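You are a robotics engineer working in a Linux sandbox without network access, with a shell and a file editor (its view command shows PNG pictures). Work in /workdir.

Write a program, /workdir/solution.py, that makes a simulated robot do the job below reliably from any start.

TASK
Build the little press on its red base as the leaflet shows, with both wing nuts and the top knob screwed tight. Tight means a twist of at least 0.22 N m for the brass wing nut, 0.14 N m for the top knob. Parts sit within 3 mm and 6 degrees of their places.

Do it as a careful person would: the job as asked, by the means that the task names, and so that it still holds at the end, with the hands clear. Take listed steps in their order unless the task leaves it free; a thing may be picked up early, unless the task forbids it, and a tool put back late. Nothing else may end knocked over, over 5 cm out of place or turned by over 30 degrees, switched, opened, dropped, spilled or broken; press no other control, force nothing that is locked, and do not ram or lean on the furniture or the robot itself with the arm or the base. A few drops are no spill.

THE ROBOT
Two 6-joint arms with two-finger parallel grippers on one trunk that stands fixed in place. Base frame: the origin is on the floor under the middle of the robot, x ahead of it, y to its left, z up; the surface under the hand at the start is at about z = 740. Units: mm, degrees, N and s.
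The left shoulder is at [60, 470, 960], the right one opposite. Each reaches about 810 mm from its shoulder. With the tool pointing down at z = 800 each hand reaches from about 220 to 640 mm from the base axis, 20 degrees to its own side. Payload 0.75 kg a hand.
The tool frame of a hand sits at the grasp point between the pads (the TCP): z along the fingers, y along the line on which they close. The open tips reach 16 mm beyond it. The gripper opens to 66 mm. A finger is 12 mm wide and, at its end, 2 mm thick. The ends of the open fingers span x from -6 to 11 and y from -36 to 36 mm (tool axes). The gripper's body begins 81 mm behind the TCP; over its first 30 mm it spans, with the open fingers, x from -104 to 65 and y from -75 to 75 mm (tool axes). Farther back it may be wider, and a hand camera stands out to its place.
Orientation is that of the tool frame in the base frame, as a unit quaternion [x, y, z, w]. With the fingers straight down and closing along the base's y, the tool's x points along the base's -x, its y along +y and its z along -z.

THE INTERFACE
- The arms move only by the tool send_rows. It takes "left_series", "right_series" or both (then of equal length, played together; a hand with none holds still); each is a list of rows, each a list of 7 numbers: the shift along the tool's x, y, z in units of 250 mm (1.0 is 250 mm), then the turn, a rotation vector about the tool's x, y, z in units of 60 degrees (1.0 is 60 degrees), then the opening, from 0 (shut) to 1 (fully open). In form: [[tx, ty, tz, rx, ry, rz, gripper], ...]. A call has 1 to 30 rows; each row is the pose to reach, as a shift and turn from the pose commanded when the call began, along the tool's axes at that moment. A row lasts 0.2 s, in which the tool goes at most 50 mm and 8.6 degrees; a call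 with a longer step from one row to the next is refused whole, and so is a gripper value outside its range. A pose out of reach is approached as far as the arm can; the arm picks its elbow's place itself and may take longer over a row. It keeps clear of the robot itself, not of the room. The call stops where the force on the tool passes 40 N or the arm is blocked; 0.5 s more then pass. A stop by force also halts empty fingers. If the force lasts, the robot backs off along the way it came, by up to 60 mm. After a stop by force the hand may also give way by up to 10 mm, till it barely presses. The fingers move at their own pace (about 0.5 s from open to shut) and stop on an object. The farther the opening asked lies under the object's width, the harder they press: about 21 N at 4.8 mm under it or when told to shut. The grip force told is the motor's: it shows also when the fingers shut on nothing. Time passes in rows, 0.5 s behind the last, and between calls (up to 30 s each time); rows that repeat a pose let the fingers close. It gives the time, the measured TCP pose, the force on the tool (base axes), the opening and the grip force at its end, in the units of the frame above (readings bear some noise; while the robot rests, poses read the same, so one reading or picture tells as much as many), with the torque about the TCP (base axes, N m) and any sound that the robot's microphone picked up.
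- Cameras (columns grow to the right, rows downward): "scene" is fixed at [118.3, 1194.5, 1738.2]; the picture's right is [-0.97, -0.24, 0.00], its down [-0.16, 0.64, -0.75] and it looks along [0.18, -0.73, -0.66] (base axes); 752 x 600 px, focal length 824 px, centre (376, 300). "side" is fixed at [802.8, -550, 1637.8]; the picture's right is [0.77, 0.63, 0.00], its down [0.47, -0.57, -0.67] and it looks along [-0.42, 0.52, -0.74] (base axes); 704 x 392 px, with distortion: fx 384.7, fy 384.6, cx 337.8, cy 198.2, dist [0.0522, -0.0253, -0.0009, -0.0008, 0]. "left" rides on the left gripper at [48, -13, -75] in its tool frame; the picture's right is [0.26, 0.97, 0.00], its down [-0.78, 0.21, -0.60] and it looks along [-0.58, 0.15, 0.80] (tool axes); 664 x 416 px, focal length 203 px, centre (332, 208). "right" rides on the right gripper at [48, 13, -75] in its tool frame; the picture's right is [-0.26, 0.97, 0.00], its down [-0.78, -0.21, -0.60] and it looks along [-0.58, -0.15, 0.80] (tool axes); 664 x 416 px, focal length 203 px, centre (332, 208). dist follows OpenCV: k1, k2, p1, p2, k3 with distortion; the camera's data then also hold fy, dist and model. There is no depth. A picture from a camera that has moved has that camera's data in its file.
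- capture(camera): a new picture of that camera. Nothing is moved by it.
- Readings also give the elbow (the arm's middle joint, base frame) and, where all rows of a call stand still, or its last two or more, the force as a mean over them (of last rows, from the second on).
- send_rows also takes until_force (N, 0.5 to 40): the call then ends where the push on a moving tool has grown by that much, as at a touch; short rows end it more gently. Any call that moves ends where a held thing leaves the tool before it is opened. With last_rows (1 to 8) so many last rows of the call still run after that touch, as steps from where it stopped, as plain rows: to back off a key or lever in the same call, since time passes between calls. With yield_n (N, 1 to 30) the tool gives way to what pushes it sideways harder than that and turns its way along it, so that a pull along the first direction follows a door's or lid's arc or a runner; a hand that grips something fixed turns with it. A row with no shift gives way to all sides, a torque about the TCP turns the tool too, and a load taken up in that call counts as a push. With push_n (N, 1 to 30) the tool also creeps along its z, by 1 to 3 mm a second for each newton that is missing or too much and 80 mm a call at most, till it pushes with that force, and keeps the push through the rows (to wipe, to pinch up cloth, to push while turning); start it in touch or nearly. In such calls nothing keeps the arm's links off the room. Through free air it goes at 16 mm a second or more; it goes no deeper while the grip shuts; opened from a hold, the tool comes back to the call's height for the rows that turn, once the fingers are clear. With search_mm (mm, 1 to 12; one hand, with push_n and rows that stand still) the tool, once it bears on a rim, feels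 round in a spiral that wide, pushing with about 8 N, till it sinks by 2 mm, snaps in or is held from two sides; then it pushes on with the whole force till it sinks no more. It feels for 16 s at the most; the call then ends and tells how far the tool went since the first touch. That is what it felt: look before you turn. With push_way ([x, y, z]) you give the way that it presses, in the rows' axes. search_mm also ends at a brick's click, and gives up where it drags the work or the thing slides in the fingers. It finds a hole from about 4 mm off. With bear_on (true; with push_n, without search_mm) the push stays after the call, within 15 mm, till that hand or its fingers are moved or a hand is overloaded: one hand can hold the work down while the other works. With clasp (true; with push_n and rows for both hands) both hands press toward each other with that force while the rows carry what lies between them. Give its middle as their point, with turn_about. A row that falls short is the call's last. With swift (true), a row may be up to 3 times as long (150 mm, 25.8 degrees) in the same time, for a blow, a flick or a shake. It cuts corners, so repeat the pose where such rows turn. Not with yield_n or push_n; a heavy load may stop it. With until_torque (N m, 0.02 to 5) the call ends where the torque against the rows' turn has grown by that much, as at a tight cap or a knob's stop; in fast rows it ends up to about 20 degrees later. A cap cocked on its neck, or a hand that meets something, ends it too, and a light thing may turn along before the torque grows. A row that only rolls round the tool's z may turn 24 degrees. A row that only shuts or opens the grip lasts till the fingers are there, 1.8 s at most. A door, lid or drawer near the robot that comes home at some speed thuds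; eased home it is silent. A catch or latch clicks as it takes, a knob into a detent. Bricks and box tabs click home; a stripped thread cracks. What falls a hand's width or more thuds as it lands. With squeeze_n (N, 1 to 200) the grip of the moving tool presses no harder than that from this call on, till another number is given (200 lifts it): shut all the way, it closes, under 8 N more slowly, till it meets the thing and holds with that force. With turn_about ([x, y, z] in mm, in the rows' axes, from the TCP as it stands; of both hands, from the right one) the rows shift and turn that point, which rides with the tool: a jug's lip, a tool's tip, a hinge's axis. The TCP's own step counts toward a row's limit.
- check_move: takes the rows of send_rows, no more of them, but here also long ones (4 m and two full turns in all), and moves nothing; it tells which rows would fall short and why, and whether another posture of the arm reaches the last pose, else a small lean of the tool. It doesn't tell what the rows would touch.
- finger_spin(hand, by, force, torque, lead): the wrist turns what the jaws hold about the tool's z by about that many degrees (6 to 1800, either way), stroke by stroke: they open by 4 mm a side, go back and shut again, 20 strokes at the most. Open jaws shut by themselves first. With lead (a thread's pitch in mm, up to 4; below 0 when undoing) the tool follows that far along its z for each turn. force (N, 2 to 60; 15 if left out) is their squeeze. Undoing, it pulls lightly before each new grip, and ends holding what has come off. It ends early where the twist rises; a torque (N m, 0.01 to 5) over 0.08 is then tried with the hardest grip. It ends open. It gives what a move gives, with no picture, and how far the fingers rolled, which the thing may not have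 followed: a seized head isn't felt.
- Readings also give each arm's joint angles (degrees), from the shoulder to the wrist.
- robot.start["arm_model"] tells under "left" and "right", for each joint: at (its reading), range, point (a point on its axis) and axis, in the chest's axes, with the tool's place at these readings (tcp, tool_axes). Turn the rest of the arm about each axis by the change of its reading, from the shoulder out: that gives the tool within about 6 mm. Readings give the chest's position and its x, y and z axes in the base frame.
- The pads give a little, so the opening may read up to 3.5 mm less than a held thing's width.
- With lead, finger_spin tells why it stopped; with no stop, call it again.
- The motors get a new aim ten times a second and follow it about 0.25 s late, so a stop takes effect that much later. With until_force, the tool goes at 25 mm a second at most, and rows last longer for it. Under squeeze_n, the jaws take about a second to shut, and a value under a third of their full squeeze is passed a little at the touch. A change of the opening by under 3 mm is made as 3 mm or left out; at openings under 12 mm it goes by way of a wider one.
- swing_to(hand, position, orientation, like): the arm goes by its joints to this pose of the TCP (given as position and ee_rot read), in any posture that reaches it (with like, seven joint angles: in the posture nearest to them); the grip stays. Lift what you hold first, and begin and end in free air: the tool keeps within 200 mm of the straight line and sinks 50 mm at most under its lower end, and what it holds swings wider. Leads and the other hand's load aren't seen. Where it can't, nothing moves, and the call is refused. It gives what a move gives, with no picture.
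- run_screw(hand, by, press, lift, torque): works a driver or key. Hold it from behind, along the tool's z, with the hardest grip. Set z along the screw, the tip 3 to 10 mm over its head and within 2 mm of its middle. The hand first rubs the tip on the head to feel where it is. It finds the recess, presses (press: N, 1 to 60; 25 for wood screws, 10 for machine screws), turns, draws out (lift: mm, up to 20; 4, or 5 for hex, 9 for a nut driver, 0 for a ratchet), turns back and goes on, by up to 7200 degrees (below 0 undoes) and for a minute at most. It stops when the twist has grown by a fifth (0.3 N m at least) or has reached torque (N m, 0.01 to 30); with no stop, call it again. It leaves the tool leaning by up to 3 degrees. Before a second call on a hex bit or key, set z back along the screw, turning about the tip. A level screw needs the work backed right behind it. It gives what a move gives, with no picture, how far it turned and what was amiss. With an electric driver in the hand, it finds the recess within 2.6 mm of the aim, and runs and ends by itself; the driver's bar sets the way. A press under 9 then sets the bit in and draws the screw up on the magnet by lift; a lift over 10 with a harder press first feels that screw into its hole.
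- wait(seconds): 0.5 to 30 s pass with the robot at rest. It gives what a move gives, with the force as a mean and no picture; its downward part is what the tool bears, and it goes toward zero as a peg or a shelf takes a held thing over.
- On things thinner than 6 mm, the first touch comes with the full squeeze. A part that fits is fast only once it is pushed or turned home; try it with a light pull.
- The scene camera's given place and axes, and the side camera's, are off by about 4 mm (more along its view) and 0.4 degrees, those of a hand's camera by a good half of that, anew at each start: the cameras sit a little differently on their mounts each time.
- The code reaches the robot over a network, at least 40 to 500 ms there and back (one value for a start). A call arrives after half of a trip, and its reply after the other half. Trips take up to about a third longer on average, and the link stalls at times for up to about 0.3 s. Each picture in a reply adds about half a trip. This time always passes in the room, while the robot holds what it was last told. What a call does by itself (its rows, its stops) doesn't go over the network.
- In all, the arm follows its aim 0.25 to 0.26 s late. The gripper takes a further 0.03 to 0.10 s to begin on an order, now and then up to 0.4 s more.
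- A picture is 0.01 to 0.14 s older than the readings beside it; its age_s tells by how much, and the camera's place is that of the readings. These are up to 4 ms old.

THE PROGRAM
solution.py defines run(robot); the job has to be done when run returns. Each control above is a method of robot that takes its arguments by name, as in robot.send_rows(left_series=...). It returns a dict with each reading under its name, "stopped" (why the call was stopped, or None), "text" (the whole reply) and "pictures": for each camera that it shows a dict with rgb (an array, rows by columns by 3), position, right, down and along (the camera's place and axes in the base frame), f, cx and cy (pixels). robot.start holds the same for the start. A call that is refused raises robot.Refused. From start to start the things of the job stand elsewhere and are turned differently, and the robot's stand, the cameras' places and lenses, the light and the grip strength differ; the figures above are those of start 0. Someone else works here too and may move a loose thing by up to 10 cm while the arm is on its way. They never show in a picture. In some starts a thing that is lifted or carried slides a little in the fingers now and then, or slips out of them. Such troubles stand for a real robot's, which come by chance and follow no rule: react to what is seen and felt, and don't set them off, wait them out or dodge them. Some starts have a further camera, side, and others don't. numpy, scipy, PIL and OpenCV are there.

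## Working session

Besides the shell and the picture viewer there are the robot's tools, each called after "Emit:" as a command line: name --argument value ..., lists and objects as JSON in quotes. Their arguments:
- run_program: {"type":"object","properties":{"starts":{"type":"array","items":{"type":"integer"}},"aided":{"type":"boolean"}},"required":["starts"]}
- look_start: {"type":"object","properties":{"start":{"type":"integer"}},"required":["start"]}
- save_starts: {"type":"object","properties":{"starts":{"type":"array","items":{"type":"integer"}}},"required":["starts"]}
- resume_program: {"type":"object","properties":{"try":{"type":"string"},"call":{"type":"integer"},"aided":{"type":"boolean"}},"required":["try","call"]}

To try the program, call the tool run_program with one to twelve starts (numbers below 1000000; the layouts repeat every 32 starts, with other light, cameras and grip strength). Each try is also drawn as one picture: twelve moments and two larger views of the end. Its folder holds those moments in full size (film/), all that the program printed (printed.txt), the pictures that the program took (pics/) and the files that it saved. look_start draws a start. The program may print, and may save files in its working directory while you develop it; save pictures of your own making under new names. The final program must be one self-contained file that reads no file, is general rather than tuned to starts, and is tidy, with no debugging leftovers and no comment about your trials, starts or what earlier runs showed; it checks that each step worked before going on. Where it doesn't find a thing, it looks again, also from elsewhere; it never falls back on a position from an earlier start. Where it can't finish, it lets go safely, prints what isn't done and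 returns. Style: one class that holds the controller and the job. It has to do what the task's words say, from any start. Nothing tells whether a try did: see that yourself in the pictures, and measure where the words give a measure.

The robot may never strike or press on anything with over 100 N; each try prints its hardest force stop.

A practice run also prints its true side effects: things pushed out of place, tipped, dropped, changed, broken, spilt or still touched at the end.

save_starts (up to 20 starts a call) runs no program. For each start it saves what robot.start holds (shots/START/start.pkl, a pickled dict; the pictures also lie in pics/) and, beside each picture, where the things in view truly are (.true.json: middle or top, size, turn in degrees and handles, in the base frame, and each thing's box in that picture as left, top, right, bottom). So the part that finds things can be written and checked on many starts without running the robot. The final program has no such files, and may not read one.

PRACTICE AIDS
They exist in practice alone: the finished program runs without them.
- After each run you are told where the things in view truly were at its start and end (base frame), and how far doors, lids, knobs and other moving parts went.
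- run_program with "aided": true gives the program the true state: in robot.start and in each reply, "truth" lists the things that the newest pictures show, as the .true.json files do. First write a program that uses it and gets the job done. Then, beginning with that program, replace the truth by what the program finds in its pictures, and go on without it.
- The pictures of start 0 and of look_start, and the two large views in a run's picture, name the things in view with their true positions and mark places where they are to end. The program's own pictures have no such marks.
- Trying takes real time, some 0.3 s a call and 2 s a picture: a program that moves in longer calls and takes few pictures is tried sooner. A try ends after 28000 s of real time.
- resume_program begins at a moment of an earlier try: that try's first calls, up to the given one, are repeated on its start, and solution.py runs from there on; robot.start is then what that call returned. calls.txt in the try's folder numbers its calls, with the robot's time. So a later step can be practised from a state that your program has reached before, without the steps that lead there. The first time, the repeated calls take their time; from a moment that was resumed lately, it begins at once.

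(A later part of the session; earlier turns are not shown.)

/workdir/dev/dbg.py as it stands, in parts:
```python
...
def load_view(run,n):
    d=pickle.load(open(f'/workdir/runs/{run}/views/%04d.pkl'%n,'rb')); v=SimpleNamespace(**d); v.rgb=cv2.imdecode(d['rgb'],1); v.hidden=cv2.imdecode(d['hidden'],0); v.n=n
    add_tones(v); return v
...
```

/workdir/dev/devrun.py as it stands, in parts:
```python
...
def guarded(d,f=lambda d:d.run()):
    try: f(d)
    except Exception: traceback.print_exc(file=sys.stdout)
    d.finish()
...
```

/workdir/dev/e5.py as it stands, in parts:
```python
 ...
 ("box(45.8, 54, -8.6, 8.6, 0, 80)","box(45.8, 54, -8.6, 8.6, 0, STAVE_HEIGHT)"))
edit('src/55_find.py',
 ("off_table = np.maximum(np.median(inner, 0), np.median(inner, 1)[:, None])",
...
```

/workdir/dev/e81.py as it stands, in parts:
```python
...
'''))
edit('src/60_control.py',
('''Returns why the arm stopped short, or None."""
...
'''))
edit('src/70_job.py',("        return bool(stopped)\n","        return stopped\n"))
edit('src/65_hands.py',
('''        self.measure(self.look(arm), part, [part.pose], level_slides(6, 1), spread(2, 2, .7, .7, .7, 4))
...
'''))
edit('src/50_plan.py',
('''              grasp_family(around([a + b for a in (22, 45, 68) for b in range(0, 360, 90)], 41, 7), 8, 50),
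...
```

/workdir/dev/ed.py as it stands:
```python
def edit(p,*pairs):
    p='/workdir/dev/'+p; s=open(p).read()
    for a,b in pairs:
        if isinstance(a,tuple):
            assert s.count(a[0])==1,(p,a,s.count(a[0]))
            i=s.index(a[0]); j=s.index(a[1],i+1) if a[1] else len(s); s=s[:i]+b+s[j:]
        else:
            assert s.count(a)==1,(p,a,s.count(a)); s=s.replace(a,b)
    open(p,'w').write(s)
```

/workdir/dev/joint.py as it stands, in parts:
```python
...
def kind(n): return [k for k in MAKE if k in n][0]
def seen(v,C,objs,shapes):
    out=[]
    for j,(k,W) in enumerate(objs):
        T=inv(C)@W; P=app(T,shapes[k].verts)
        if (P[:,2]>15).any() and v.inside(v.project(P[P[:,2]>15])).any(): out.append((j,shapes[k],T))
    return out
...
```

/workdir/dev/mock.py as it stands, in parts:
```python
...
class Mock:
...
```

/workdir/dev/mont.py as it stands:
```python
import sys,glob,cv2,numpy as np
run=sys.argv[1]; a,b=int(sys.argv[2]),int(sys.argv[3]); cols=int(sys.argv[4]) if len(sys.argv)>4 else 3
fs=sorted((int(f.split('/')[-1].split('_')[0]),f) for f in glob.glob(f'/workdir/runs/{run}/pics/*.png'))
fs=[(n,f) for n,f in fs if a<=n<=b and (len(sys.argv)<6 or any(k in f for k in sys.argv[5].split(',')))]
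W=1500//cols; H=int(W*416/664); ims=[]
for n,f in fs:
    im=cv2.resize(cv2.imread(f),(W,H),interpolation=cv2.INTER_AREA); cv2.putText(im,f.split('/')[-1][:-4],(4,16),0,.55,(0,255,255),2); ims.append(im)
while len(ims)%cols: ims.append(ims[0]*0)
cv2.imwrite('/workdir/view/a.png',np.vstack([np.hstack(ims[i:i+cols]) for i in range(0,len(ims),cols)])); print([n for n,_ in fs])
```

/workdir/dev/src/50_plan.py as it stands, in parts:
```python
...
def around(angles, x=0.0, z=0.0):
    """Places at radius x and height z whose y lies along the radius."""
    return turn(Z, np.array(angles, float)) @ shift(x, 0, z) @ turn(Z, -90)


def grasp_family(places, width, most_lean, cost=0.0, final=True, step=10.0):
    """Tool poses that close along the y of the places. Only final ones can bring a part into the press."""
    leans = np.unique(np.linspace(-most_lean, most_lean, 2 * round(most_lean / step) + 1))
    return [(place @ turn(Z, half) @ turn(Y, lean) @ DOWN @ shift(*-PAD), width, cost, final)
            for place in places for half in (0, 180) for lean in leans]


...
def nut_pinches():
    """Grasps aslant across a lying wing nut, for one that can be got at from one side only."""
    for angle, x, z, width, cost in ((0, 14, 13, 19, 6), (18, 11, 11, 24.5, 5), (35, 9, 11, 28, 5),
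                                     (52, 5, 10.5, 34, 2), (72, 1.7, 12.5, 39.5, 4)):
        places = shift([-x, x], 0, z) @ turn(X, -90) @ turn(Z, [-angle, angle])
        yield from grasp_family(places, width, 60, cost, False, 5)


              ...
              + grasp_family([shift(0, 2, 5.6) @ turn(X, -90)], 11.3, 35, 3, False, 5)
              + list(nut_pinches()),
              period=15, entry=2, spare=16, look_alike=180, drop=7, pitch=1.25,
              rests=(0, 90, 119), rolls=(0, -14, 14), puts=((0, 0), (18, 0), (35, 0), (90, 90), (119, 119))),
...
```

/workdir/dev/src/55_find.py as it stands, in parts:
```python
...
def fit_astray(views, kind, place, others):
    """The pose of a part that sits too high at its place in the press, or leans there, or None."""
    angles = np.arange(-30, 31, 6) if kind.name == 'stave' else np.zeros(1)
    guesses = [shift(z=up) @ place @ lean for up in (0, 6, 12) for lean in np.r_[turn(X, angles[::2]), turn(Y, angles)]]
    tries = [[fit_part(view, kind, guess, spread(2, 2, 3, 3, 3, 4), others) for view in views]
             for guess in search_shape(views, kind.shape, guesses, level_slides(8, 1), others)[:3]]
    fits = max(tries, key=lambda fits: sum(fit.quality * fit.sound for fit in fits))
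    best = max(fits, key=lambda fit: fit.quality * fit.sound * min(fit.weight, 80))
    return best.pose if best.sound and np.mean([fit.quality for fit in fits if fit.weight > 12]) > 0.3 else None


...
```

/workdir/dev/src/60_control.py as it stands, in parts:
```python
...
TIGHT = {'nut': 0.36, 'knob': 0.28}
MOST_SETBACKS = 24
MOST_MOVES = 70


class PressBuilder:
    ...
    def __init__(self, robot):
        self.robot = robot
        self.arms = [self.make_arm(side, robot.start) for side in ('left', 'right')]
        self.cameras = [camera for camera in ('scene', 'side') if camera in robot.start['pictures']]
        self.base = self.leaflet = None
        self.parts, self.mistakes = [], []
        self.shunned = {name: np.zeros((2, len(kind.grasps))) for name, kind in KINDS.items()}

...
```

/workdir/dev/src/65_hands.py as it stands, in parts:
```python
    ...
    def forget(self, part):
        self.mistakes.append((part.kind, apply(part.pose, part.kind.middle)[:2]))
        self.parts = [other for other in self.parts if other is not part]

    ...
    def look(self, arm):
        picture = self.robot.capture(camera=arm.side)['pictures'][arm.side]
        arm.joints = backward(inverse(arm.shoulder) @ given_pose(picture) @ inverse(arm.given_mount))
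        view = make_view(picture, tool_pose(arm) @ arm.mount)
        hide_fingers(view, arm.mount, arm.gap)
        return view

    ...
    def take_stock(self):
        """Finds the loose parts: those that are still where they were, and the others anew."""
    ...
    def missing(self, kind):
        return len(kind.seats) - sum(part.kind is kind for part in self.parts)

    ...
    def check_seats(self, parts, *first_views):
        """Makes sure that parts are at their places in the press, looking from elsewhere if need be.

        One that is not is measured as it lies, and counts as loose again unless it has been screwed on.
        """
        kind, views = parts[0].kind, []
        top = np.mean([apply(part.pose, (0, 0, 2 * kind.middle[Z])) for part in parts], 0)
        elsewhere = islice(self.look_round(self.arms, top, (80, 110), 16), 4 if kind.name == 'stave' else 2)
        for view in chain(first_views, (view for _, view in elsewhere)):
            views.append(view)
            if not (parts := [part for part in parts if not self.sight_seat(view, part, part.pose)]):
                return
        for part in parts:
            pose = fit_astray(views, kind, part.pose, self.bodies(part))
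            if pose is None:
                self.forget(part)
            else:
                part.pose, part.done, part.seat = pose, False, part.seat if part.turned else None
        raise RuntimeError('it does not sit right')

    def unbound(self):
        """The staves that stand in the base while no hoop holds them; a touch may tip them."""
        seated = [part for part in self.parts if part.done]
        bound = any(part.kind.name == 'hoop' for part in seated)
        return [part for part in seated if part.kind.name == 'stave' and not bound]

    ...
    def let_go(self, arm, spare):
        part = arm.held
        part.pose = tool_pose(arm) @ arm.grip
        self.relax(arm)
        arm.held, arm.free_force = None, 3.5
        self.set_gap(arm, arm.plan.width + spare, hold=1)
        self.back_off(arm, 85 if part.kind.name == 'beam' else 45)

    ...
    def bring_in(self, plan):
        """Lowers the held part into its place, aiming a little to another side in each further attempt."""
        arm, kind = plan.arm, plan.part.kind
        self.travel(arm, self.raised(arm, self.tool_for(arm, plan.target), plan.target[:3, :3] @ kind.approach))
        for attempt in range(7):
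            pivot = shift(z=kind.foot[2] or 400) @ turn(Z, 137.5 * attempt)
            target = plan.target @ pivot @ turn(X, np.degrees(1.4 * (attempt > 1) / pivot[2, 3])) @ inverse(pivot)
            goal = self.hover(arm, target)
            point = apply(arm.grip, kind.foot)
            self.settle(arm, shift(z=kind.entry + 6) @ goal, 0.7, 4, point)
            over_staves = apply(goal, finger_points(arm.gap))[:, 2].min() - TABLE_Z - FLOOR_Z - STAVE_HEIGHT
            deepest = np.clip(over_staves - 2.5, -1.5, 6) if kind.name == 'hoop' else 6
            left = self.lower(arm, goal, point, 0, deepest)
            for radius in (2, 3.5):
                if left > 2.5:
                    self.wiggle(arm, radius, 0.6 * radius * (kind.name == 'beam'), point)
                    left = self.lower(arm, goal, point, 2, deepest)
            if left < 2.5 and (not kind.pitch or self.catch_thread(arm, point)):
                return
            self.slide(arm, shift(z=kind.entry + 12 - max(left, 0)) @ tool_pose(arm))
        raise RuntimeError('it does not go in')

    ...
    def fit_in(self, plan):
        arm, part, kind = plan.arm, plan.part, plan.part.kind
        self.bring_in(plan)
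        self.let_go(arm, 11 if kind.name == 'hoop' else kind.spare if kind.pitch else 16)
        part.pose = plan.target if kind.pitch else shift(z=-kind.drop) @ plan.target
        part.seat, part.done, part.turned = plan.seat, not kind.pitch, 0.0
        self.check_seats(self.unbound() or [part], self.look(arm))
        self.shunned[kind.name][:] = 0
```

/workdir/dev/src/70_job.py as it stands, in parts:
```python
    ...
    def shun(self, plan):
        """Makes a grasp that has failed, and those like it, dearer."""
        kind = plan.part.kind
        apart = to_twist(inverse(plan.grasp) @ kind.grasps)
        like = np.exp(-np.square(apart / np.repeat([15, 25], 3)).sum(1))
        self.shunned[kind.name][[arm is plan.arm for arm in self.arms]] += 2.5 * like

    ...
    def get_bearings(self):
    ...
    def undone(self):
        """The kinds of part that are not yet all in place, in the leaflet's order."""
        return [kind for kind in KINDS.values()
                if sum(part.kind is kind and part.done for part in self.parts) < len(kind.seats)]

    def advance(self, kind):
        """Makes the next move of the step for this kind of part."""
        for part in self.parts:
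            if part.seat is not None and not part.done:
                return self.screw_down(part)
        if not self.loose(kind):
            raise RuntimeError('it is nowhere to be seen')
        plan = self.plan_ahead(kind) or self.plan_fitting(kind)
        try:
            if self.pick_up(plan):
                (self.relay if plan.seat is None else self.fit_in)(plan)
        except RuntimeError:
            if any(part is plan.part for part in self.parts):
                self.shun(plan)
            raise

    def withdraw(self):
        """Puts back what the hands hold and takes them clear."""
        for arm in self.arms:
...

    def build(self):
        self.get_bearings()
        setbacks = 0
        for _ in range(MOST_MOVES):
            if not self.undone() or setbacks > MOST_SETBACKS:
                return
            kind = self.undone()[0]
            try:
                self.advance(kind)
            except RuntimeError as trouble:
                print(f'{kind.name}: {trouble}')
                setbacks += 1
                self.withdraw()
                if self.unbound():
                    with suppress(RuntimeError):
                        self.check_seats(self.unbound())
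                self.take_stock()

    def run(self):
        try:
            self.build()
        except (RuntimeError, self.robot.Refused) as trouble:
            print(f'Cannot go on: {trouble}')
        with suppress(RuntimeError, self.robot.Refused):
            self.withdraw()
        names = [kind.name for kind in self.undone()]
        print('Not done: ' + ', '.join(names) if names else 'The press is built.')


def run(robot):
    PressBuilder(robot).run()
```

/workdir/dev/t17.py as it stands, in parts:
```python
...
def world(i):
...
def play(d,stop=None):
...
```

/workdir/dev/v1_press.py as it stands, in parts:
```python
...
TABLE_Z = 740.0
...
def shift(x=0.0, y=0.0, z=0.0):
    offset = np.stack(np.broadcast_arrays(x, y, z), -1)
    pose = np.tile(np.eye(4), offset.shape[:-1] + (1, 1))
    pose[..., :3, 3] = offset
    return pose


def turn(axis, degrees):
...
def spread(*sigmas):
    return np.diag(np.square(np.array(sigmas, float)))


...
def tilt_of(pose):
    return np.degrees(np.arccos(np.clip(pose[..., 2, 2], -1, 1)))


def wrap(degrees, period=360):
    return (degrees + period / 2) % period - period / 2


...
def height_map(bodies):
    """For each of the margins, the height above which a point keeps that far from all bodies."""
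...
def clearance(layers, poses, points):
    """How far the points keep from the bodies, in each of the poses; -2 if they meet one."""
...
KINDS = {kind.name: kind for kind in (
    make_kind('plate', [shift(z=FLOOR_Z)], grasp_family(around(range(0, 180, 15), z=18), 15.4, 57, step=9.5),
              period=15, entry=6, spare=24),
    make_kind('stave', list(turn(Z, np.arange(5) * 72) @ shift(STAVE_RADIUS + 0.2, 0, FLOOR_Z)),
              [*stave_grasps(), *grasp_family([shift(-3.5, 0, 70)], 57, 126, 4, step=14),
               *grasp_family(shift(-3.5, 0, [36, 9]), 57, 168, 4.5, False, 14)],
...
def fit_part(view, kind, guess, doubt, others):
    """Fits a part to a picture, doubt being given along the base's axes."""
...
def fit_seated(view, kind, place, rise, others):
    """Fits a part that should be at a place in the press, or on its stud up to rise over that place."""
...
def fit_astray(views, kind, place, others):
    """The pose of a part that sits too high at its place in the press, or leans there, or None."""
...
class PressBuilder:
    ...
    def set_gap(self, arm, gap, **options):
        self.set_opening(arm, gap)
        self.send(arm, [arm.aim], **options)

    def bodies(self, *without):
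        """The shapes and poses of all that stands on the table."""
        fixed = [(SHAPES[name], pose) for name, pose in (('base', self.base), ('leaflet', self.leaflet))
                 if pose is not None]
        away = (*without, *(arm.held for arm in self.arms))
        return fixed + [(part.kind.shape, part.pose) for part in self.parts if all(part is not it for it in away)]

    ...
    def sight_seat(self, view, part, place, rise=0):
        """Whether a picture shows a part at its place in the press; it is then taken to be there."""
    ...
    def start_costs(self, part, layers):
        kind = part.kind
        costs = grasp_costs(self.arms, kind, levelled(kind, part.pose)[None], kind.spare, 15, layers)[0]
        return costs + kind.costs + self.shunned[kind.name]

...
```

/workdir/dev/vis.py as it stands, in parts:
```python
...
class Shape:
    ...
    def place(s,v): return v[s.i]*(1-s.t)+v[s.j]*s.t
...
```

View /workdir/view/a.png

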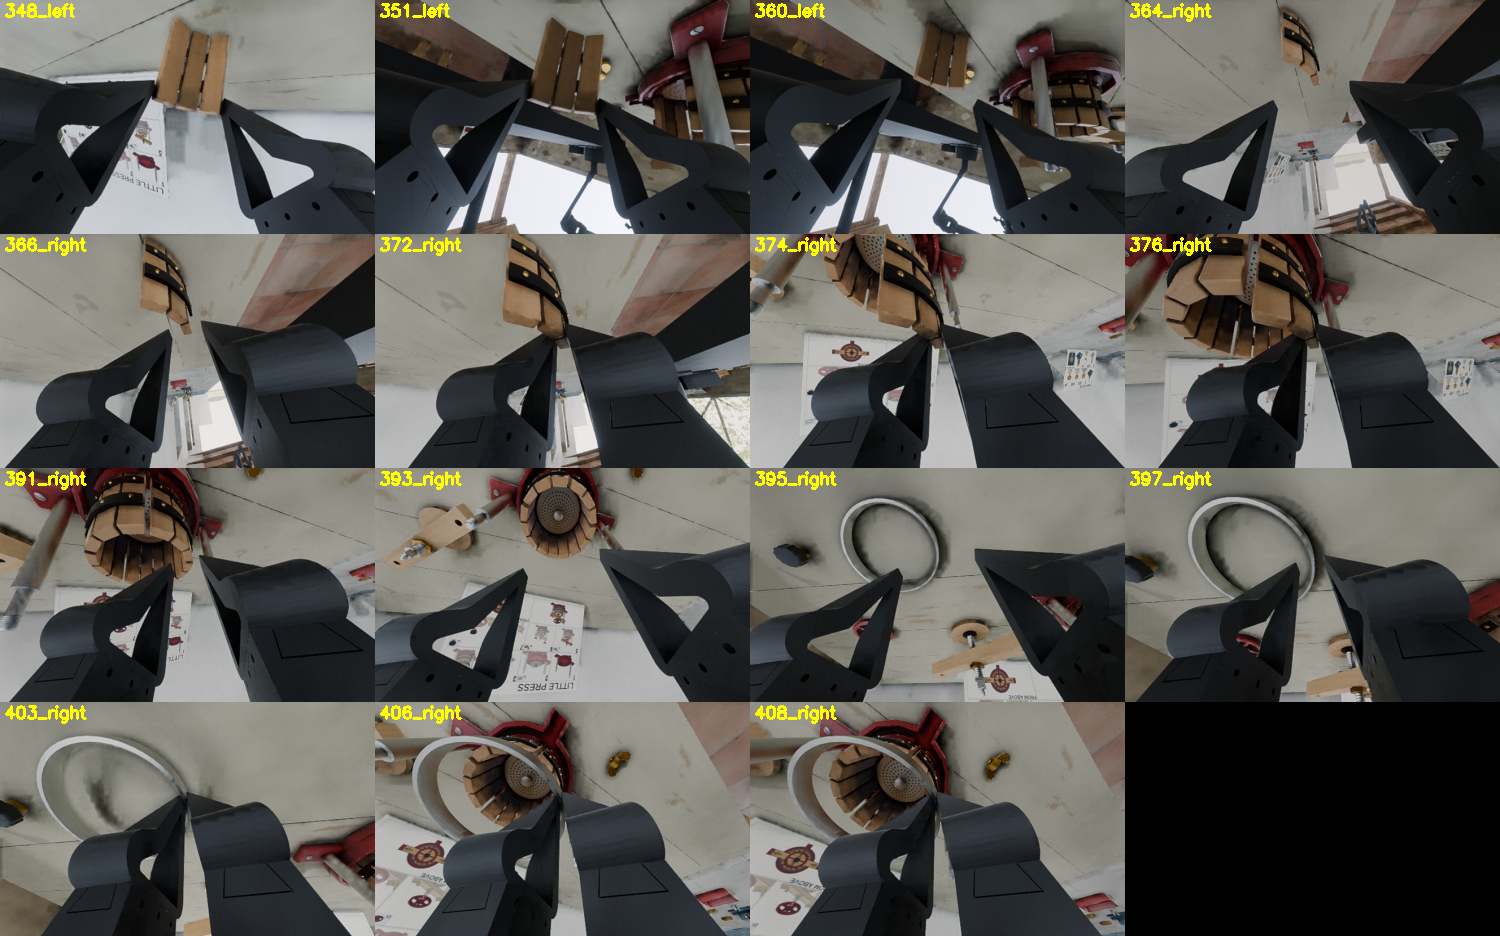

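```bash
cd /workdir && python dev/mont.py 033_start20 425 490 4; awk '$1>385 && $1<470 {printf "%s@%s%s ", $1,$2,($4=="capture"?"c":"")}' runs/033_start20/calls.txt
```

```text
[425, 431, 435, 438, 466, 468, 470, 472, 475, 477, 479, 481, 483, 484, 486, 488, 490]
386@749.5 387@750.8 388@751.1c 389@759.1 390@766.0 391@767.0 392@767.3c 393@769.7 394@770.0c 395@771.8 396@772.9 397@774.0 398@775.0 399@776.0 400@777.0 401@778.3 402@779.3 403@780.3 404@781.4 405@782.4 406@783.4 407@784.5 408@785.5 409@786.5 410@787.5 411@791.8 412@792.8 413@793.8 414@798.1 415@799.1 416@801.2 417@802.3 418@803.9 419@808.8 420@812.1 421@812.4c 422@817.8 423@818.1c 424@821.4 425@821.7c 426@824.5 427@824.9c 428@830.1 429@833.4 430@833.7c 431@839.2 432@839.5c 433@842.6 434@842.9c 435@845.7 436@846.0c 437@851.3 438@851.6c 439@852.1c 440@859.0 441@859.3c 442@864.8 443@865.1c 444@868.1 445@868.4c 446@871.3 447@871.6c 448@875.6 449@879.9 450@880.2c 451@885.6 452@885.9c 453@889.0 454@889.3c 455@892.1 456@892.4c 457@896.5 458@896.8c 459@897.3c 460@903.9 461@904.3c 462@909.7 463@910.0c 464@913.0 465@913.3c 466@916.0 467@916.3c 468@918.9 469@924.8 
```

View /workdir/view/a.png

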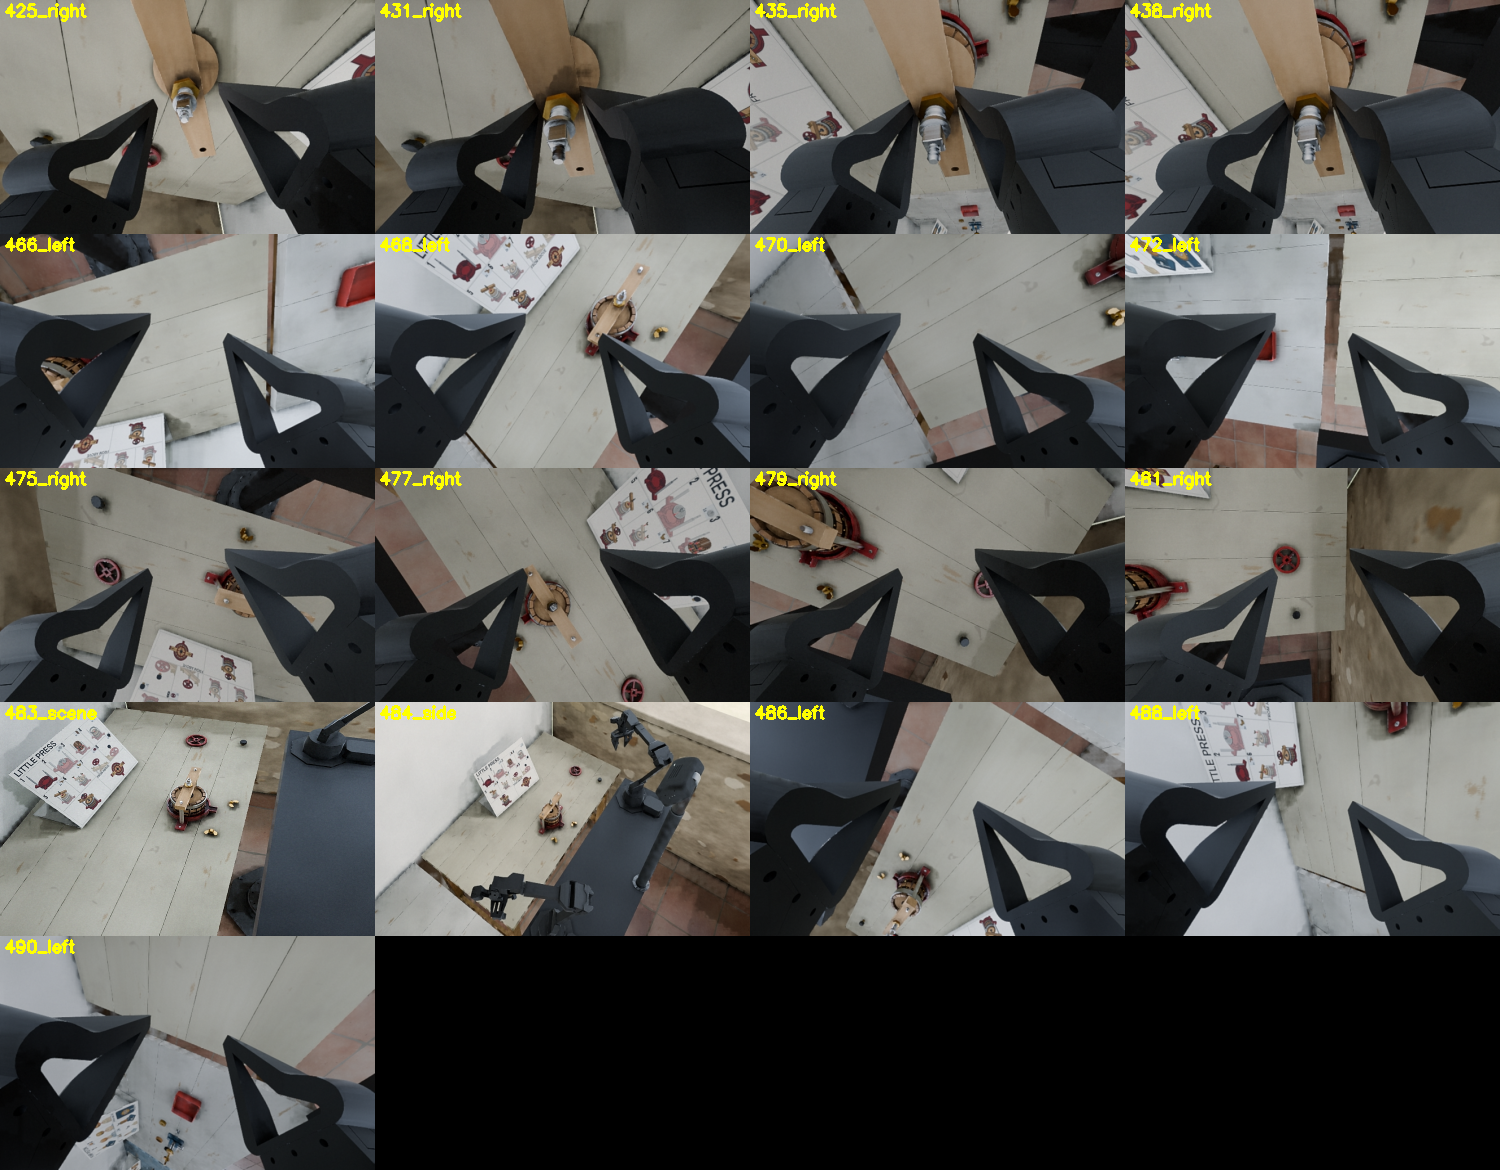

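```bash
cd /workdir/dev && cat > t82.py <<'E'
from t17 import *
rng=np.random.default_rng(0)
def built(d,upto):
    d.parts=[]
    for name,k in KINDS.items():
        if name==upto: break
        d.parts+=[SimpleNamespace(kind=k,pose=d.base@s,seat=i,done=True) for i,s in enumerate(k.seats)]
name=sys.argv[1]; kind=KINDS[name]; N=int(sys.argv[2]); print(len(kind.grasps),'grasps')
for ri,rest in enumerate(kind.rests):
    res=[]
    for base in ((410,100),(460,0),(510,-100),(410,0),(510,50)):
        d=world(0); d.base=shift(*base,TABLE_Z); d.leaflet=d.base@shift(280); built(d,name); layers=height_map(d.bodies()); taken=layers[0]
        n=0
        while n<N:
            r,a=rng.uniform(85,190),rng.uniform(0,360); T=d.base@turn(Z,a)@shift(r)@turn(Z,rng.uniform(0,360))@rest
            if clearance(layers,(shift(z=-0)@T)[None],kind.points)[0]<0: continue
            n+=1; p=SimpleNamespace(kind=kind,pose=T); res.append((r,abs(wrap(a)),d.start_costs(p,layers).min()))
    res=np.array(res); out=[]
    for lo,hi in((85,115),(115,140),(140,165),(165,190)):
        for front in (1,0):
            m=(res[:,0]>=lo)&(res[:,0]<hi)&((res[:,1]>70)==front); out.append('%d%s:%d/%d'%(lo,'F' if front else 'B',np.isfinite(res[m,2]).sum(),m.sum()))
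    print(name,'tilt %d'%tilt_of(rest),' '.join(out),'all %.2f'%np.isfinite(res[:,2]).mean(),flush=True)
E
(python t82.py nut 60; python t82.py knob 60; python t82.py wheel 60) 2>&1
```

```text
490 grasps
nut tilt 0 85F:10/27 85B:5/30 115F:32/36 115B:19/35 140F:58/58 140B:17/28 165F:56/56 165B:23/30 all 0.73
nut tilt 90 85F:22/25 85B:12/26 115F:30/31 115B:27/40 140F:53/53 140B:23/30 165F:57/57 165B:30/38 all 0.85
nut tilt 119 85F:20/22 85B:10/25 115F:40/40 115B:35/44 140F:45/45 140B:25/31 165F:60/60 165B:25/33 all 0.87
184 grasps
knob tilt 0 85F:25/29 85B:10/28 115F:37/39 115B:29/35 140F:57/57 140B:24/28 165F:54/54 165B:29/30 all 0.88
knob tilt 62 85F:23/34 85B:9/31 115F:29/30 115B:17/36 140F:49/51 140B:18/25 165F:56/56 165B:24/37 all 0.75
knob tilt 90 85F:12/25 85B:6/31 115F:35/38 115B:19/45 140F:42/44 140B:20/33 165F:53/53 165B:15/31 all 0.67
knob tilt 180 85F:8/28 85B:3/25 115F:37/48 115B:11/34 140F:37/42 140B:14/33 165F:51/52 165B:22/38 all 0.61
208 grasps
wheel tilt 0 85F:0/0 85B:0/0 115F:18/18 115B:26/38 140F:55/55 140B:31/39 165F:95/95 165B:44/55 all 0.90
```

```bash
cd /workdir/dev && cat > t83.py <<'E'
import glob,re
rows=[]
for f in sorted(glob.glob('/workdir/runs/02[3-9]*/log.txt')+glob.glob('/workdir/runs/03[0-2]*/log.txt')):
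    L=open(f).read().split('\n')
    for i,l in enumerate(L):
        m=re.search(r'> pick_up nut (\w+) cost ([\d.]+) seat (\S+) lean (\d+) (\d+) w(\d+) \[.* t(\d+)\] -> \[.* t(\d+)\]',l)
        if not m: continue
        gap=res=tr=hand=None; low=''
        for k in L[i+1:i+14]:
            if ' fit nut' in k and gap is None: tr=re.search(r' t(\d+)\] moved.* t(\d+) z',k); q=re.search(r'q([\d.]+)',k).group(1)
            if 'gap 0 ->' in k: gap=float(k.split('->')[1].split()[0])
            if 'in hand' in k: hand=k.split('in hand')[1]
            if ' lower ' in k or ' settle ' in k: low=re.findall(r'\(([^)]*)\)',k)[-1:] or low
            if 'pick_up' in k: res=k.split('pick_up')[1]; break
        if gap is not None: rows.append((int(tr.group(2)) if tr else -1,int(m.group(6)),int(m.group(4)),gap,res,f.split('/')[3],l.split()[0],tr and tr.group(1),q,low,hand))
import collections
c=collections.Counter((round(r[0]/30)*30,r[1],'miss' in r[4]) for r in rows); print(sorted(c.items()))
for r in sorted(rows):
    if 'True' not in r[4] or abs(r[3]+1-r[1])>3.5: print(r)
E
python t83.py | cut -c1-600
```

```text
Traceback (most recent call last):
  File "/workdir/dev/t83.py", line 17, in <module>
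    c=collections.Counter((round(r[0]/30)*30,r[1],'miss' in r[4]) for r in rows); print(sorted(c.items()))
  File "/workdir/dev/t83.py", line 17, in <genexpr>
    c=collections.Counter((round(r[0]/30)*30,r[1],'miss' in r[4]) for r in rows); print(sorted(c.items()))
                                                  ^^^^^^^^^^^^^^
TypeError: argument of type 'NoneType' is not iterable
```

```bash
cd /workdir/dev && sed -i 's/gap=res=tr=hand=None/res="?"; gap=tr=hand=None/; s/for r in sorted(rows):/for r in sorted(rows,key=lambda r:r[:3]):/' t83.py && python t83.py | cut -c1-600
```

```text
[((0, 42, False), 74), ((90, 11, False), 6), ((90, 34, False), 12), ((90, 40, False), 4), ((90, 40, True), 1), ((90, 42, False), 65), ((90, 42, True), 7), ((120, 42, False), 4)]
(0, 42, 0, 41.1, '?', '023_start0', '389', '0', '0.71', ['0.6 1.1 0.0|5'], None)
(0, 42, 0, 40.9, '?', '023_start18', '381', '1', '0.74', ['0.3 -0.1 1.1|4'], None)
(0, 42, 0, 40.9, '?', '023_start18', '537', '1', '0.72', ['-0.0 -0.9 -0.1|4'], None)
(0, 42, 0, 40.8, '?', '023_start19', '373', '0', '0.74', ['0.2 -0.7 0.5|3'], None)
(0, 42, 4, 40.8, '?', '023_start19', '537', '0', '0.69', ['-0.3 0.4 1.2|4'], None)
(0, 42, 9, 41.1, '?', '023_start0', '553', '0', '0.70', ['0.1 -0.3 0.4|0'], None)
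(90, 40, 35, 12.6, ' the grip missed', '032_start108', '617', '91', '0.67', ['0.6 0.3 -0.9|10'], None)
(90, 42, 15, 13.3, ' the grip missed', '025_start49', '489', '92', '0.68', ['0.8 -0.3 -1.6|21'], None)
(90, 42, 19, 3.3, ' the grip missed', '025_start51', '544', '89', '0.72', ['-0.0 0.1 -3.2|22'], None)
(90, 42, 19, 40.0, ' it slipped out of the fingers', '030_start71', '628', '90', '0.73', ['-0.8 0.5 -2.6|9'], None)
(90, 42, 26, 0.0, ' the grip missed', '024_start3', '492', '93', '0.73', ['1.6 -0.1 -1.6|10'], None)
(90, 42, 30, 3.4, ' the grip missed', '024_start15', '601', '93', '0.74', ['0.9 -1.0 -1.8|7'], None)
(90, 42, 31, 0.0, ' the grip missed', '025_start45', '538', '89', '0.61', ['-0.2 2.0 -1.2|12'], None)
(90, 42, 33, 3.4, ' the grip missed', '024_start15', '448', '90', '0.66', ['0.8 0.7 0.4|11'], None)
(90, 42, 34, 0.0, ' the grip missed', '032_start99', '498', '90', '0.33', ['-1.5 -0.9 -1.4|19'], None)
```

```bash
cd /workdir/dev && cat > e84.py <<'E'
from ed import edit
edit('src/50_plan.py',
('''              + list(nut_pinches()),
''','''              + grasp_family(around([52, 90, 128], z=7), 17.6, 50, 4, False) + list(nut_pinches()),
'''))
edit('src/55_find.py',
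('''    angles = np.arange(-30, 31, 6) if kind.name == 'stave' else np.zeros(1)
    guesses = [shift(z=up) @ place @ lean for up in (0, 6, 12) for lean in np.r_[turn(X, angles[::2]), turn(Y, angles)]]
''','''    angles = np.arange(-30, 31, 6) if kind.name == 'stave' else np.arange(-12, 13, 6)
    turns = np.r_[turn(X, angles[::2]), turn(Y, angles), turn(Z, np.arange(15, kind.look_alike % 360, 15))]
    guesses = [shift(z=up) @ place @ spin for up in np.arange(0, kind.entry + kind.drop + 6, 6) for spin in turns]
'''))
edit('src/60_control.py',
("MOST_SETBACKS = 24\n","MOST_SETBACKS = 24\nMOST_REPEATS = 5\n"),
("        self.base = self.leaflet = None\n","        self.base = self.leaflet = self.lost = None\n"))
edit('src/65_hands.py',
('''                if left > 2.5:
                    self.wiggle''','''                if left > 2.5 or kind.name == 'plate' and radius == 2:
                    self.wiggle'''),
('''        """Lowers the held part into its place, aiming a little to another side in each further attempt."""
''','''        """Lowers the held part into its place, aiming a little to another side in each further attempt.

        The plate is always wiggled: with one edge caught on the rim of its bed it would hardly lie any higher.
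        """
'''),
('''        arm, part, kind = plan.arm, plan.part, plan.part.kind
        self.bring_in(plan)
        self.let_go(arm, 11 if kind.name == 'hoop' else kind.spare if kind.pitch else 16)
        part.pose''','''        arm, kind = plan.arm, plan.part.kind
        self.bring_in(plan)
        self.let_go(arm, 11 if kind.name == 'hoop' else kind.spare if kind.pitch else 16)
        self.check_fitted(plan, self.look(arm))

    def check_fitted(self, plan, *views):
        """Takes a part to be where the plan was to bring it, and makes sure of that by sight."""
        part, kind = plan.part, plan.part.kind
        part.pose'''),
('''        self.check_seats(self.unbound() or [part], self.look(arm))
''','''        self.check_seats(self.unbound() or [part], *views)
'''))
edit('src/70_job.py',
('''                self.shun(plan)
            raise
''','''                self.shun(plan)
            elif plan.seat is not None:
                self.lost = plan
            raise
'''),
(('    def build(self):','    def run(self):'),'''    def recover(self):
        """Takes the hands clear and finds out how things stand. A part lost on its way may have dropped into place."""
        self.withdraw()
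        if self.unbound():
            with suppress(RuntimeError):
                self.check_seats(self.unbound())
        self.take_stock()
        plan, self.lost = self.lost, None
        if plan and self.missing(plan.part.kind):
            self.parts.append(plan.part)
            with suppress(RuntimeError):
                self.check_fitted(plan)

    def build(self):
        self.get_bearings()
        troubles, in_a_row = [], 0
        for _ in range(MOST_MOVES):
            if not self.undone() or len(troubles) > MOST_SETBACKS or in_a_row > MOST_REPEATS:
                return
            kind = self.undone()[0]
            try:
                self.advance(kind)
                in_a_row = 0
            except RuntimeError as trouble:
                troubles.append(f'{kind.name}: {trouble}')
                in_a_row = in_a_row + 1 if troubles[-1] in troubles[-2:-1] else 1
                print(troubles[-1])
                self.recover()

'''))
E
python e84.py && ./build.sh && python t82.py nut 60 && cat > t85.py <<'E'
from t17 import *
d=world(0); d.base=shift(410,100,TABLE_Z); d.leaflet=d.base@shift(280); d.parts=[]
for name,k in KINDS.items():
    if name=='nut': break
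    d.parts+=[SimpleNamespace(kind=k,pose=d.base@s,seat=i,done=True) for i,s in enumerate(k.seats)]
k=KINDS['nut']; d.parts+=[SimpleNamespace(kind=k,pose=d.base@k.seats[0],seat=0,done=True),SimpleNamespace(kind=k,pose=shift(303,145,740)@turn(Z,120),seat=None,done=False)]
print(play(d,'wheel'))
E
python t85.py
```

```text
544 grasps
nut tilt 0 85F:24/27 85B:11/30 115F:36/36 115B:30/35 140F:58/58 140B:25/28 165F:56/56 165B:29/30 all 0.90
nut tilt 90 85F:22/25 85B:12/26 115F:30/31 115B:27/40 140F:53/53 140B:23/30 165F:57/57 165B:30/38 all 0.85
nut tilt 119 85F:20/22 85B:10/25 115F:40/40 115B:35/44 140F:45/45 140B:25/31 165F:60/60 165B:25/33 all 0.87
['nut~ l 13.2(20,20)', 'nut l 0.2(0,0)Dl0']
```

```bash
cd /workdir/dev && cat > t86.py <<'E'
from t17 import *
import re,collections
order=list(KINDS); res=collections.defaultdict(list)
for f in sorted(glob.glob('/workdir/runs/032*/log.txt')):
    run=f.split('/')[3]; seen=set()
    for l in open(f):
        m=re.match(r'(\d+) \d+s +seat (\w+) True',l)
        if not m or int(m.group(1)) in seen: continue
        n,name=int(m.group(1)),m.group(2); seen.add(n); v=load_view(run,n)
        d=world(0); d.base=v.bodies[0][1]; d.leaflet=v.leaflet
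        d.parts=[SimpleNamespace(kind=KINDS[k],pose=T,seat=None,done=False) for k,T in v.bodies[1:]]
        for nxt in order[order.index(name):order.index(name)+2]:
            kind=KINDS[nxt]
            for s in kind.seats:
                place=shift(z=kind.drop*bool(kind.pitch))@d.base@s
                if any(p.kind is kind and np.linalg.norm((p.pose-place)[:3,3])<15 for p in d.parts): continue
                if nxt=='stave' and np.random.rand()<.7: continue
                part=SimpleNamespace(kind=kind,pose=place); d.parts.append(part); others=d.bodies(part)
                fs=fit_seated(v,kind,place,0,others); ok=d.sight_seat(v,part,place); a=fit_astray([v],kind,place,others); d.parts.pop()
                if fs.weight>12: res[nxt].append((ok,a is not None,round(float(fs.quality),2),run[9:],n))
for k,r in res.items(): print(k,len(r),'seated',[x[2:] for x in r if x[0]],'astray',sum(x[1] for x in r),'maxq',max(x[2] for x in r))
E
time python t86.py | cut -c1-400
```

```text
stave 59 seated [] astray 9 maxq 0.4
hoop 71 seated [] astray 39 maxq 0.39
beam 9 seated [] astray 2 maxq 0.21
nut 32 seated [] astray 4 maxq 0.25
wheel 54 seated [] astray 0 maxq 0.18
knob 9 seated [] astray 6 maxq 0.3
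real	4m18.990s
user	4m17.933s
sys	0m0.570s
```

```bash
cd /workdir/dev && python - <<'E'
s=open('t86.py').read()
s=s.replace("if nxt=='stave' and np.random.rand()<.7: continue","if nxt in('stave','wheel') or nxt=='hoop' and (len([p for p in d.parts if p.kind.name=='stave' and np.hypot(*(p.pose-d.base)[:2,3])<55])<5): continue")
s=s.replace("a is not None,round","0 if a is None else round(float(fit_part(v,kind,a,spread(1,1,1,1,1,2),others).quality),2),round")
s=s.replace("'astray',sum(x[1] for x in r)","'astray',sorted(x[1] for x in r if x[1])")
open('t87.py','w').write(s)
E
time python t87.py | cut -c1-400; grep -h "seat \(hoop\|beam\|nut\|wheel\|knob\) True" ../runs/032*/log.txt | awk '{print $4,substr($6,2)}' | sort | awk '{a[$1]=a[$1]" "$2} END{for(k in a) print k,a[k]}'
```

```text
hoop 15 seated [] astray [0.35, 0.37, 0.38, 0.38, 0.39, 0.4, 0.4, 0.41, 0.42, 0.42, 0.43, 0.44, 0.46, 0.53] maxq 0.39
beam 9 seated [] astray [0.32, 0.47] maxq 0.21
nut 32 seated [] astray [0.22, 0.32, 0.32, 0.34] maxq 0.25
knob 9 seated [] astray [0.28, 0.33, 0.33, 0.34, 0.34, 0.4] maxq 0.3
wheel  0.65 0.68 0.69 0.69 0.71 0.71 0.73 0.74 0.74
nut  0.48 0.48 0.53 0.53 0.54 0.55 0.57 0.57 0.58 0.58 0.58 0.59 0.59 0.59 0.60 0.60 0.60 0.60 0.60 0.61 0.61 0.62 0.62 0.62 0.62 0.63 0.63 0.64 0.64 0.64 0.64 0.65 0.65 0.65 0.65 0.65 0.66 0.66 0.66 0.66 0.67 0.67 0.67 0.67 0.68 0.68 0.68 0.69 0.70 0.71 0.71 0.71 0.71 0.75
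beam  0.64 0.65 0.67 0.69 0.70 0.71 0.72 0.75 0.75
knob  0.36 0.38 0.44 0.44 0.45 0.46 0.50 0.50 0.52 0.52 0.53 0.54 0.54 0.54 0.57 0.59 0.59 0.60 0.62 0.63 0.64 0.64 0.65 0.65 0.65 0.69 0.70
hoop  0.72 0.75 0.76 0.78 0.78 0.80 0.81 0.81 0.83
real	1m35.215s
user	1m33.399s
sys	0m0.509s
```

```bash
cd /workdir/dev && cat > e88.py <<'E'
from ed import edit
edit('src/55_find.py',
('''    return best.pose if best.sound and np.mean([fit.quality for fit in fits if fit.weight > 12]) > 0.3 else None
''','''    sure = best.sound and best.quality > {'stave': 0.3, 'hoop': 0.55, 'beam': 0.55}.get(kind.name, 0.42)
    return best.pose if sure and np.mean([fit.quality for fit in fits if fit.weight > 12]) > 0.3 else None
'''))
edit('src/65_hands.py',
('''        for part in parts:
            pose = fit_astray(views, kind, part.pose, self.bodies(part))
            if pose is None:
                self.forget(part)
            else:
                part.pose, part.done, part.seat = pose, False, part.seat if part.turned else None
''','''        for part in (part for part in parts if not part.turned):
            pose = fit_astray(views, kind, part.pose, self.bodies(part))
            if pose is None:
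                self.forget(part)
            else:
                part.pose, part.done, part.seat = pose, False, None
'''),
('''        One that is not is measured as it lies, and counts as loose again unless it has been screwed on.
''','''        One that is not, unless it has been screwed on, is measured as it lies and counts as loose again.
'''))
E
python e88.py && ./build.sh && sed -n '50,125p' mock.py | cut -c1-210
```

```text
        return TABLE_Z+p.pose[2,3]-apply(p.pose,p.kind.shape.corners)[:,2].min(),None
    def send_rows(s,left_series=None,right_series=None,until_torque=None,squeeze_n=None,**k):
        a=s.arms['left' if left_series else 'right']; rows=left_series or right_series; c0=a.cmd; s.t+=.7; assert 1<=len(rows)<=30; T0=a.T
        for row in rows:
            cmd=c0@from_twist(np.array(row[:6])*np.repeat([250,60],3)); d=to_twist(inverse(a.cmd)@cmd); a.cmd=cmd; s.t+=.2
            if np.linalg.norm(d[:3])>50 or np.linalg.norm(d[3:])>(24 if np.abs(d[:5]).max()<.01 else 8.6): raise s.Refused('step %s'%d)
            aim=backward(inverse(a.sh)@cmd); assert np.isfinite(aim).all(); m,h=joint_play(a.j); r0=a.j[5]; a.j=np.clip(a.j,aim-m-h,aim-m+h); T=a.sh@forward(a.j); a.F=3.; up=TABLE_Z-apply(T,finger_points(np.arr
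            want=row[6]*66
            if a.held:
                p=a.held; p.pose=T@a.grip; z,k=s.floor(p); up=max(up,z-p.pose[2,3])
                if p.seat is not None: up=z-p.pose[2,3]; a.F=3+np.clip(up,-9,0)*2.5
            if up>0 or (a.held and a.held.seat is not None): T=shift(z=up)@T; a.j=backward(inverse(a.sh)@T); a.F+=2.5*max(up,0)
            a.tool=T; a.T=0
            if a.held:
                p.pose=T@a.grip
                if k is not None and p.kind.pitch and up>-.5 and a.j[5]>r0+2: p.seat=k
                if want>a.gap:
                    a.held=None
                    p.pose=(shift(*(s.base@p.kind.seats[k])[:2,3],z)@turn(Z,yaw_of(p.pose))) if k is not None else spot_of(p.kind,p.pose)@nearest_rest(p.kind,p.pose)
            for p in s.parts:
                if p.seat is not None and np.linalg.norm(apply(p.pose,p.kind.middle)-T[:3,3])<30 and a.gap<30 and a.j[5]>r0:
                    p.turned+=a.j[5]-r0; full=p.kind.drop/p.kind.pitch*360; a.T=.05+max(p.turned-full,0)*.01
                    if not a.held: p.pose=shift(*p.pose[:2,3],s.floor(p)[0])@turn(Z,yaw_of(p.pose)-a.j[5]+r0)
            if not a.held:
                if want<5 and a.gap>want+1:
                    for p in s.parts:
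                        q=apply(inverse(T)@p.pose,p.kind.shape.points); q=q[(abs(q[:,0]-3.6)<9)&(q[:,2]<17)&(q[:,2]>-15)&(abs(q[:,1])<a.gap/2)]
                        if len(q)>3:
                            G=to_twist(inverse(T)@p.pose@p.kind.grasps); want=p.kind.widths[np.abs(G[:,:3]).sum(1).argmin()] if p.kind.name!='nut' else min(p.kind.widths,key=lambda w:abs(w-np.ptp(q[:,1]))); a.h
                a.gap=float(want)
            if until_torque and a.T>T0+until_torque: a.cmd=a.tool; return s.reply('torque')
        return s.reply()
if __name__=='__main__':
    i=int(sys.argv[1]); d=f'/workdir/runs/mock_start{i}'; os.system(f'rm -rf {d}'); os.makedirs(d); os.chdir(d)
    press.MOST_SETBACKS=2
    guarded(Dev(Mock(i),truth_hints='own' not in sys.argv,skip=sys.argv[2:]))
```

```bash
cd /workdir/dev && cat > t89.py <<'E'
from mock import *
class T(Dev):
    once=set()
    def let_go(s,arm,spare):
        name=arm.held.kind.name
        if arm.plan.seat is not None and name in('beam','hoop','stave') and name not in s.once:
            s.once.add(name); p=arm.held; arm.held=None; s.set_gap(arm,arm.plan.width+10); s.forget(p); raise RuntimeError('it slipped out of the fingers')
        super().let_go(arm,spare)
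d='/workdir/runs/mock_start3'; os.system(f'rm -rf {d}'); os.makedirs(d); os.chdir(d)
guarded(T(Mock(3),skip=['nut','wheel','knob']))
E
time python t89.py; grep -v "fit \|base error\|in hand\|settle\|place miss" ../runs/mock_start3/log.txt | grep -A12 '!! fit_in' | cut -c1-150 | head -50; grep -A3 -m1 "wiggle" ../runs/mock_start3/log.txt | cut -c1-200
```

```text
stave: it slipped out of the fingers
hoop: it slipped out of the fingers
beam: it slipped out of the fingers
The press is built.
156 273s   !! fit_in it slipped out of the fingers
156 273s  > withdraw 
158 279s  > take_stock 
178 316s   SURVEY 0 [160, 162, 164, 166, 169, 171, 173, 175, 177, 178]
198 352s   SURVEY 1 [180, 182, 184, 186, 189, 191, 193, 195, 197, 198]
218 388s   SURVEY 2 [200, 202, 204, 206, 209, 211, 213, 215, 217, 218]
218 388s  stock cpu 45 11 parts; leaflet [724.6 -155.3 740.9 y8 t1]
218 388s  > check_seats 
220 392s   seat stave True q0.90 w88 [ 0. -0.  0.  0.  0.  0.] true [469 -98 794] y-71 t0 z[754 834]
220 392s  ADVANCE stave
220 392s  > pick_up stave left cost 6.8 seat None lean 9 10 w8 [550.2 170.1 740.0 y46 t0] -> [355.4 18.0 740.0 y0 t0] cpu 1
223 401s   lies [550.1 170.1 740.1 y46 t0] contrast 0.96
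230 407s   gap 0 -> 8.0 force 0
--
415 661s   !! fit_in it slipped out of the fingers
415 661s  > withdraw 
417 667s  > check_seats 
419 671s   seat stave True q0.69 w79 [ 0.1 -0.   0.   0.  -0.  -0.1] true [415 -81 794] y-144 t0 z[754 834]
419 671s   seat stave True q0.78 w128 [-0.1 -0.   0.1  0.  -0.   0.1] true [503 -52 794] y0 t0 z[754 834]
419 671s   seat stave True q0.70 w114 [ 0.1  0.1  0.   0.  -0.1  0.1] true [415 -23 794] y144 t0 z[754 834]
419 671s   seat stave True q0.83 w172 [-0.  -0.1 -0.  -0.1 -0.  -0.2] true [469  -6 794] y71 t0 z[754 834]
419 671s   seat stave True q0.64 w103 [ 0.1 -0.   0.1  0.  -0.  -0. ] true [469 -98 794] y-71 t0 z[754 834]
419 671s  > take_stock 
440 712s   SURVEY 0 [422, 424, 426, 428, 431, 433, 435, 437, 439, 440]
460 748s   SURVEY 1 [442, 444, 446, 448, 451, 453, 455, 457, 459, 460]
480 785s   SURVEY 2 [462, 464, 466, 468, 471, 473, 475, 477, 479, 480]
480 785s  stock cpu 16 11 parts; leaflet [724.6 -155.3 740.9 y8 t1]
--
515 823s   !! fit_in it slipped out of the fingers
515 823s  > withdraw 
517 828s  > take_stock 
537 865s   SURVEY 0 [519, 521, 523, 525, 528, 530, 532, 534, 536, 537]
557 901s   SURVEY 1 [539, 541, 543, 545, 548, 550, 552, 554, 556, 557]
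577 938s   SURVEY 2 [559, 561, 563, 565, 568, 570, 572, 574, 576, 577]
577 938s  stock cpu 43 11 parts; leaflet [724.7 -154.9 741.2 y8 t1]
577 938s  > check_seats 
579 944s   seat beam True q0.85 w339 [ 0.  -0.   0.1 -0.  -0.  -0.2] true [454 -52 870] y-90 t0 z[814 929]
579 944s  > withdraw 
582 955s  END undone []
582 955s  cpu 233 s, 336 MB
124 232s   wiggle sank 0.0
125 233s   lower (-0.9 0.4 -0.0|26) [ 0.5 -0.  -0.1]
127 235s   gap 31.4 -> 31.4 force 0
129 236s   > check_seats 
real	4m0.377s
user	3m51.413s
sys	0m1.672s
```

```bash
cd /workdir && cp dev/press.py solution.py && cp dev/press.py dev/v2_press.py && rm -rf runs/mock_start*
```

```text
(no output)
```

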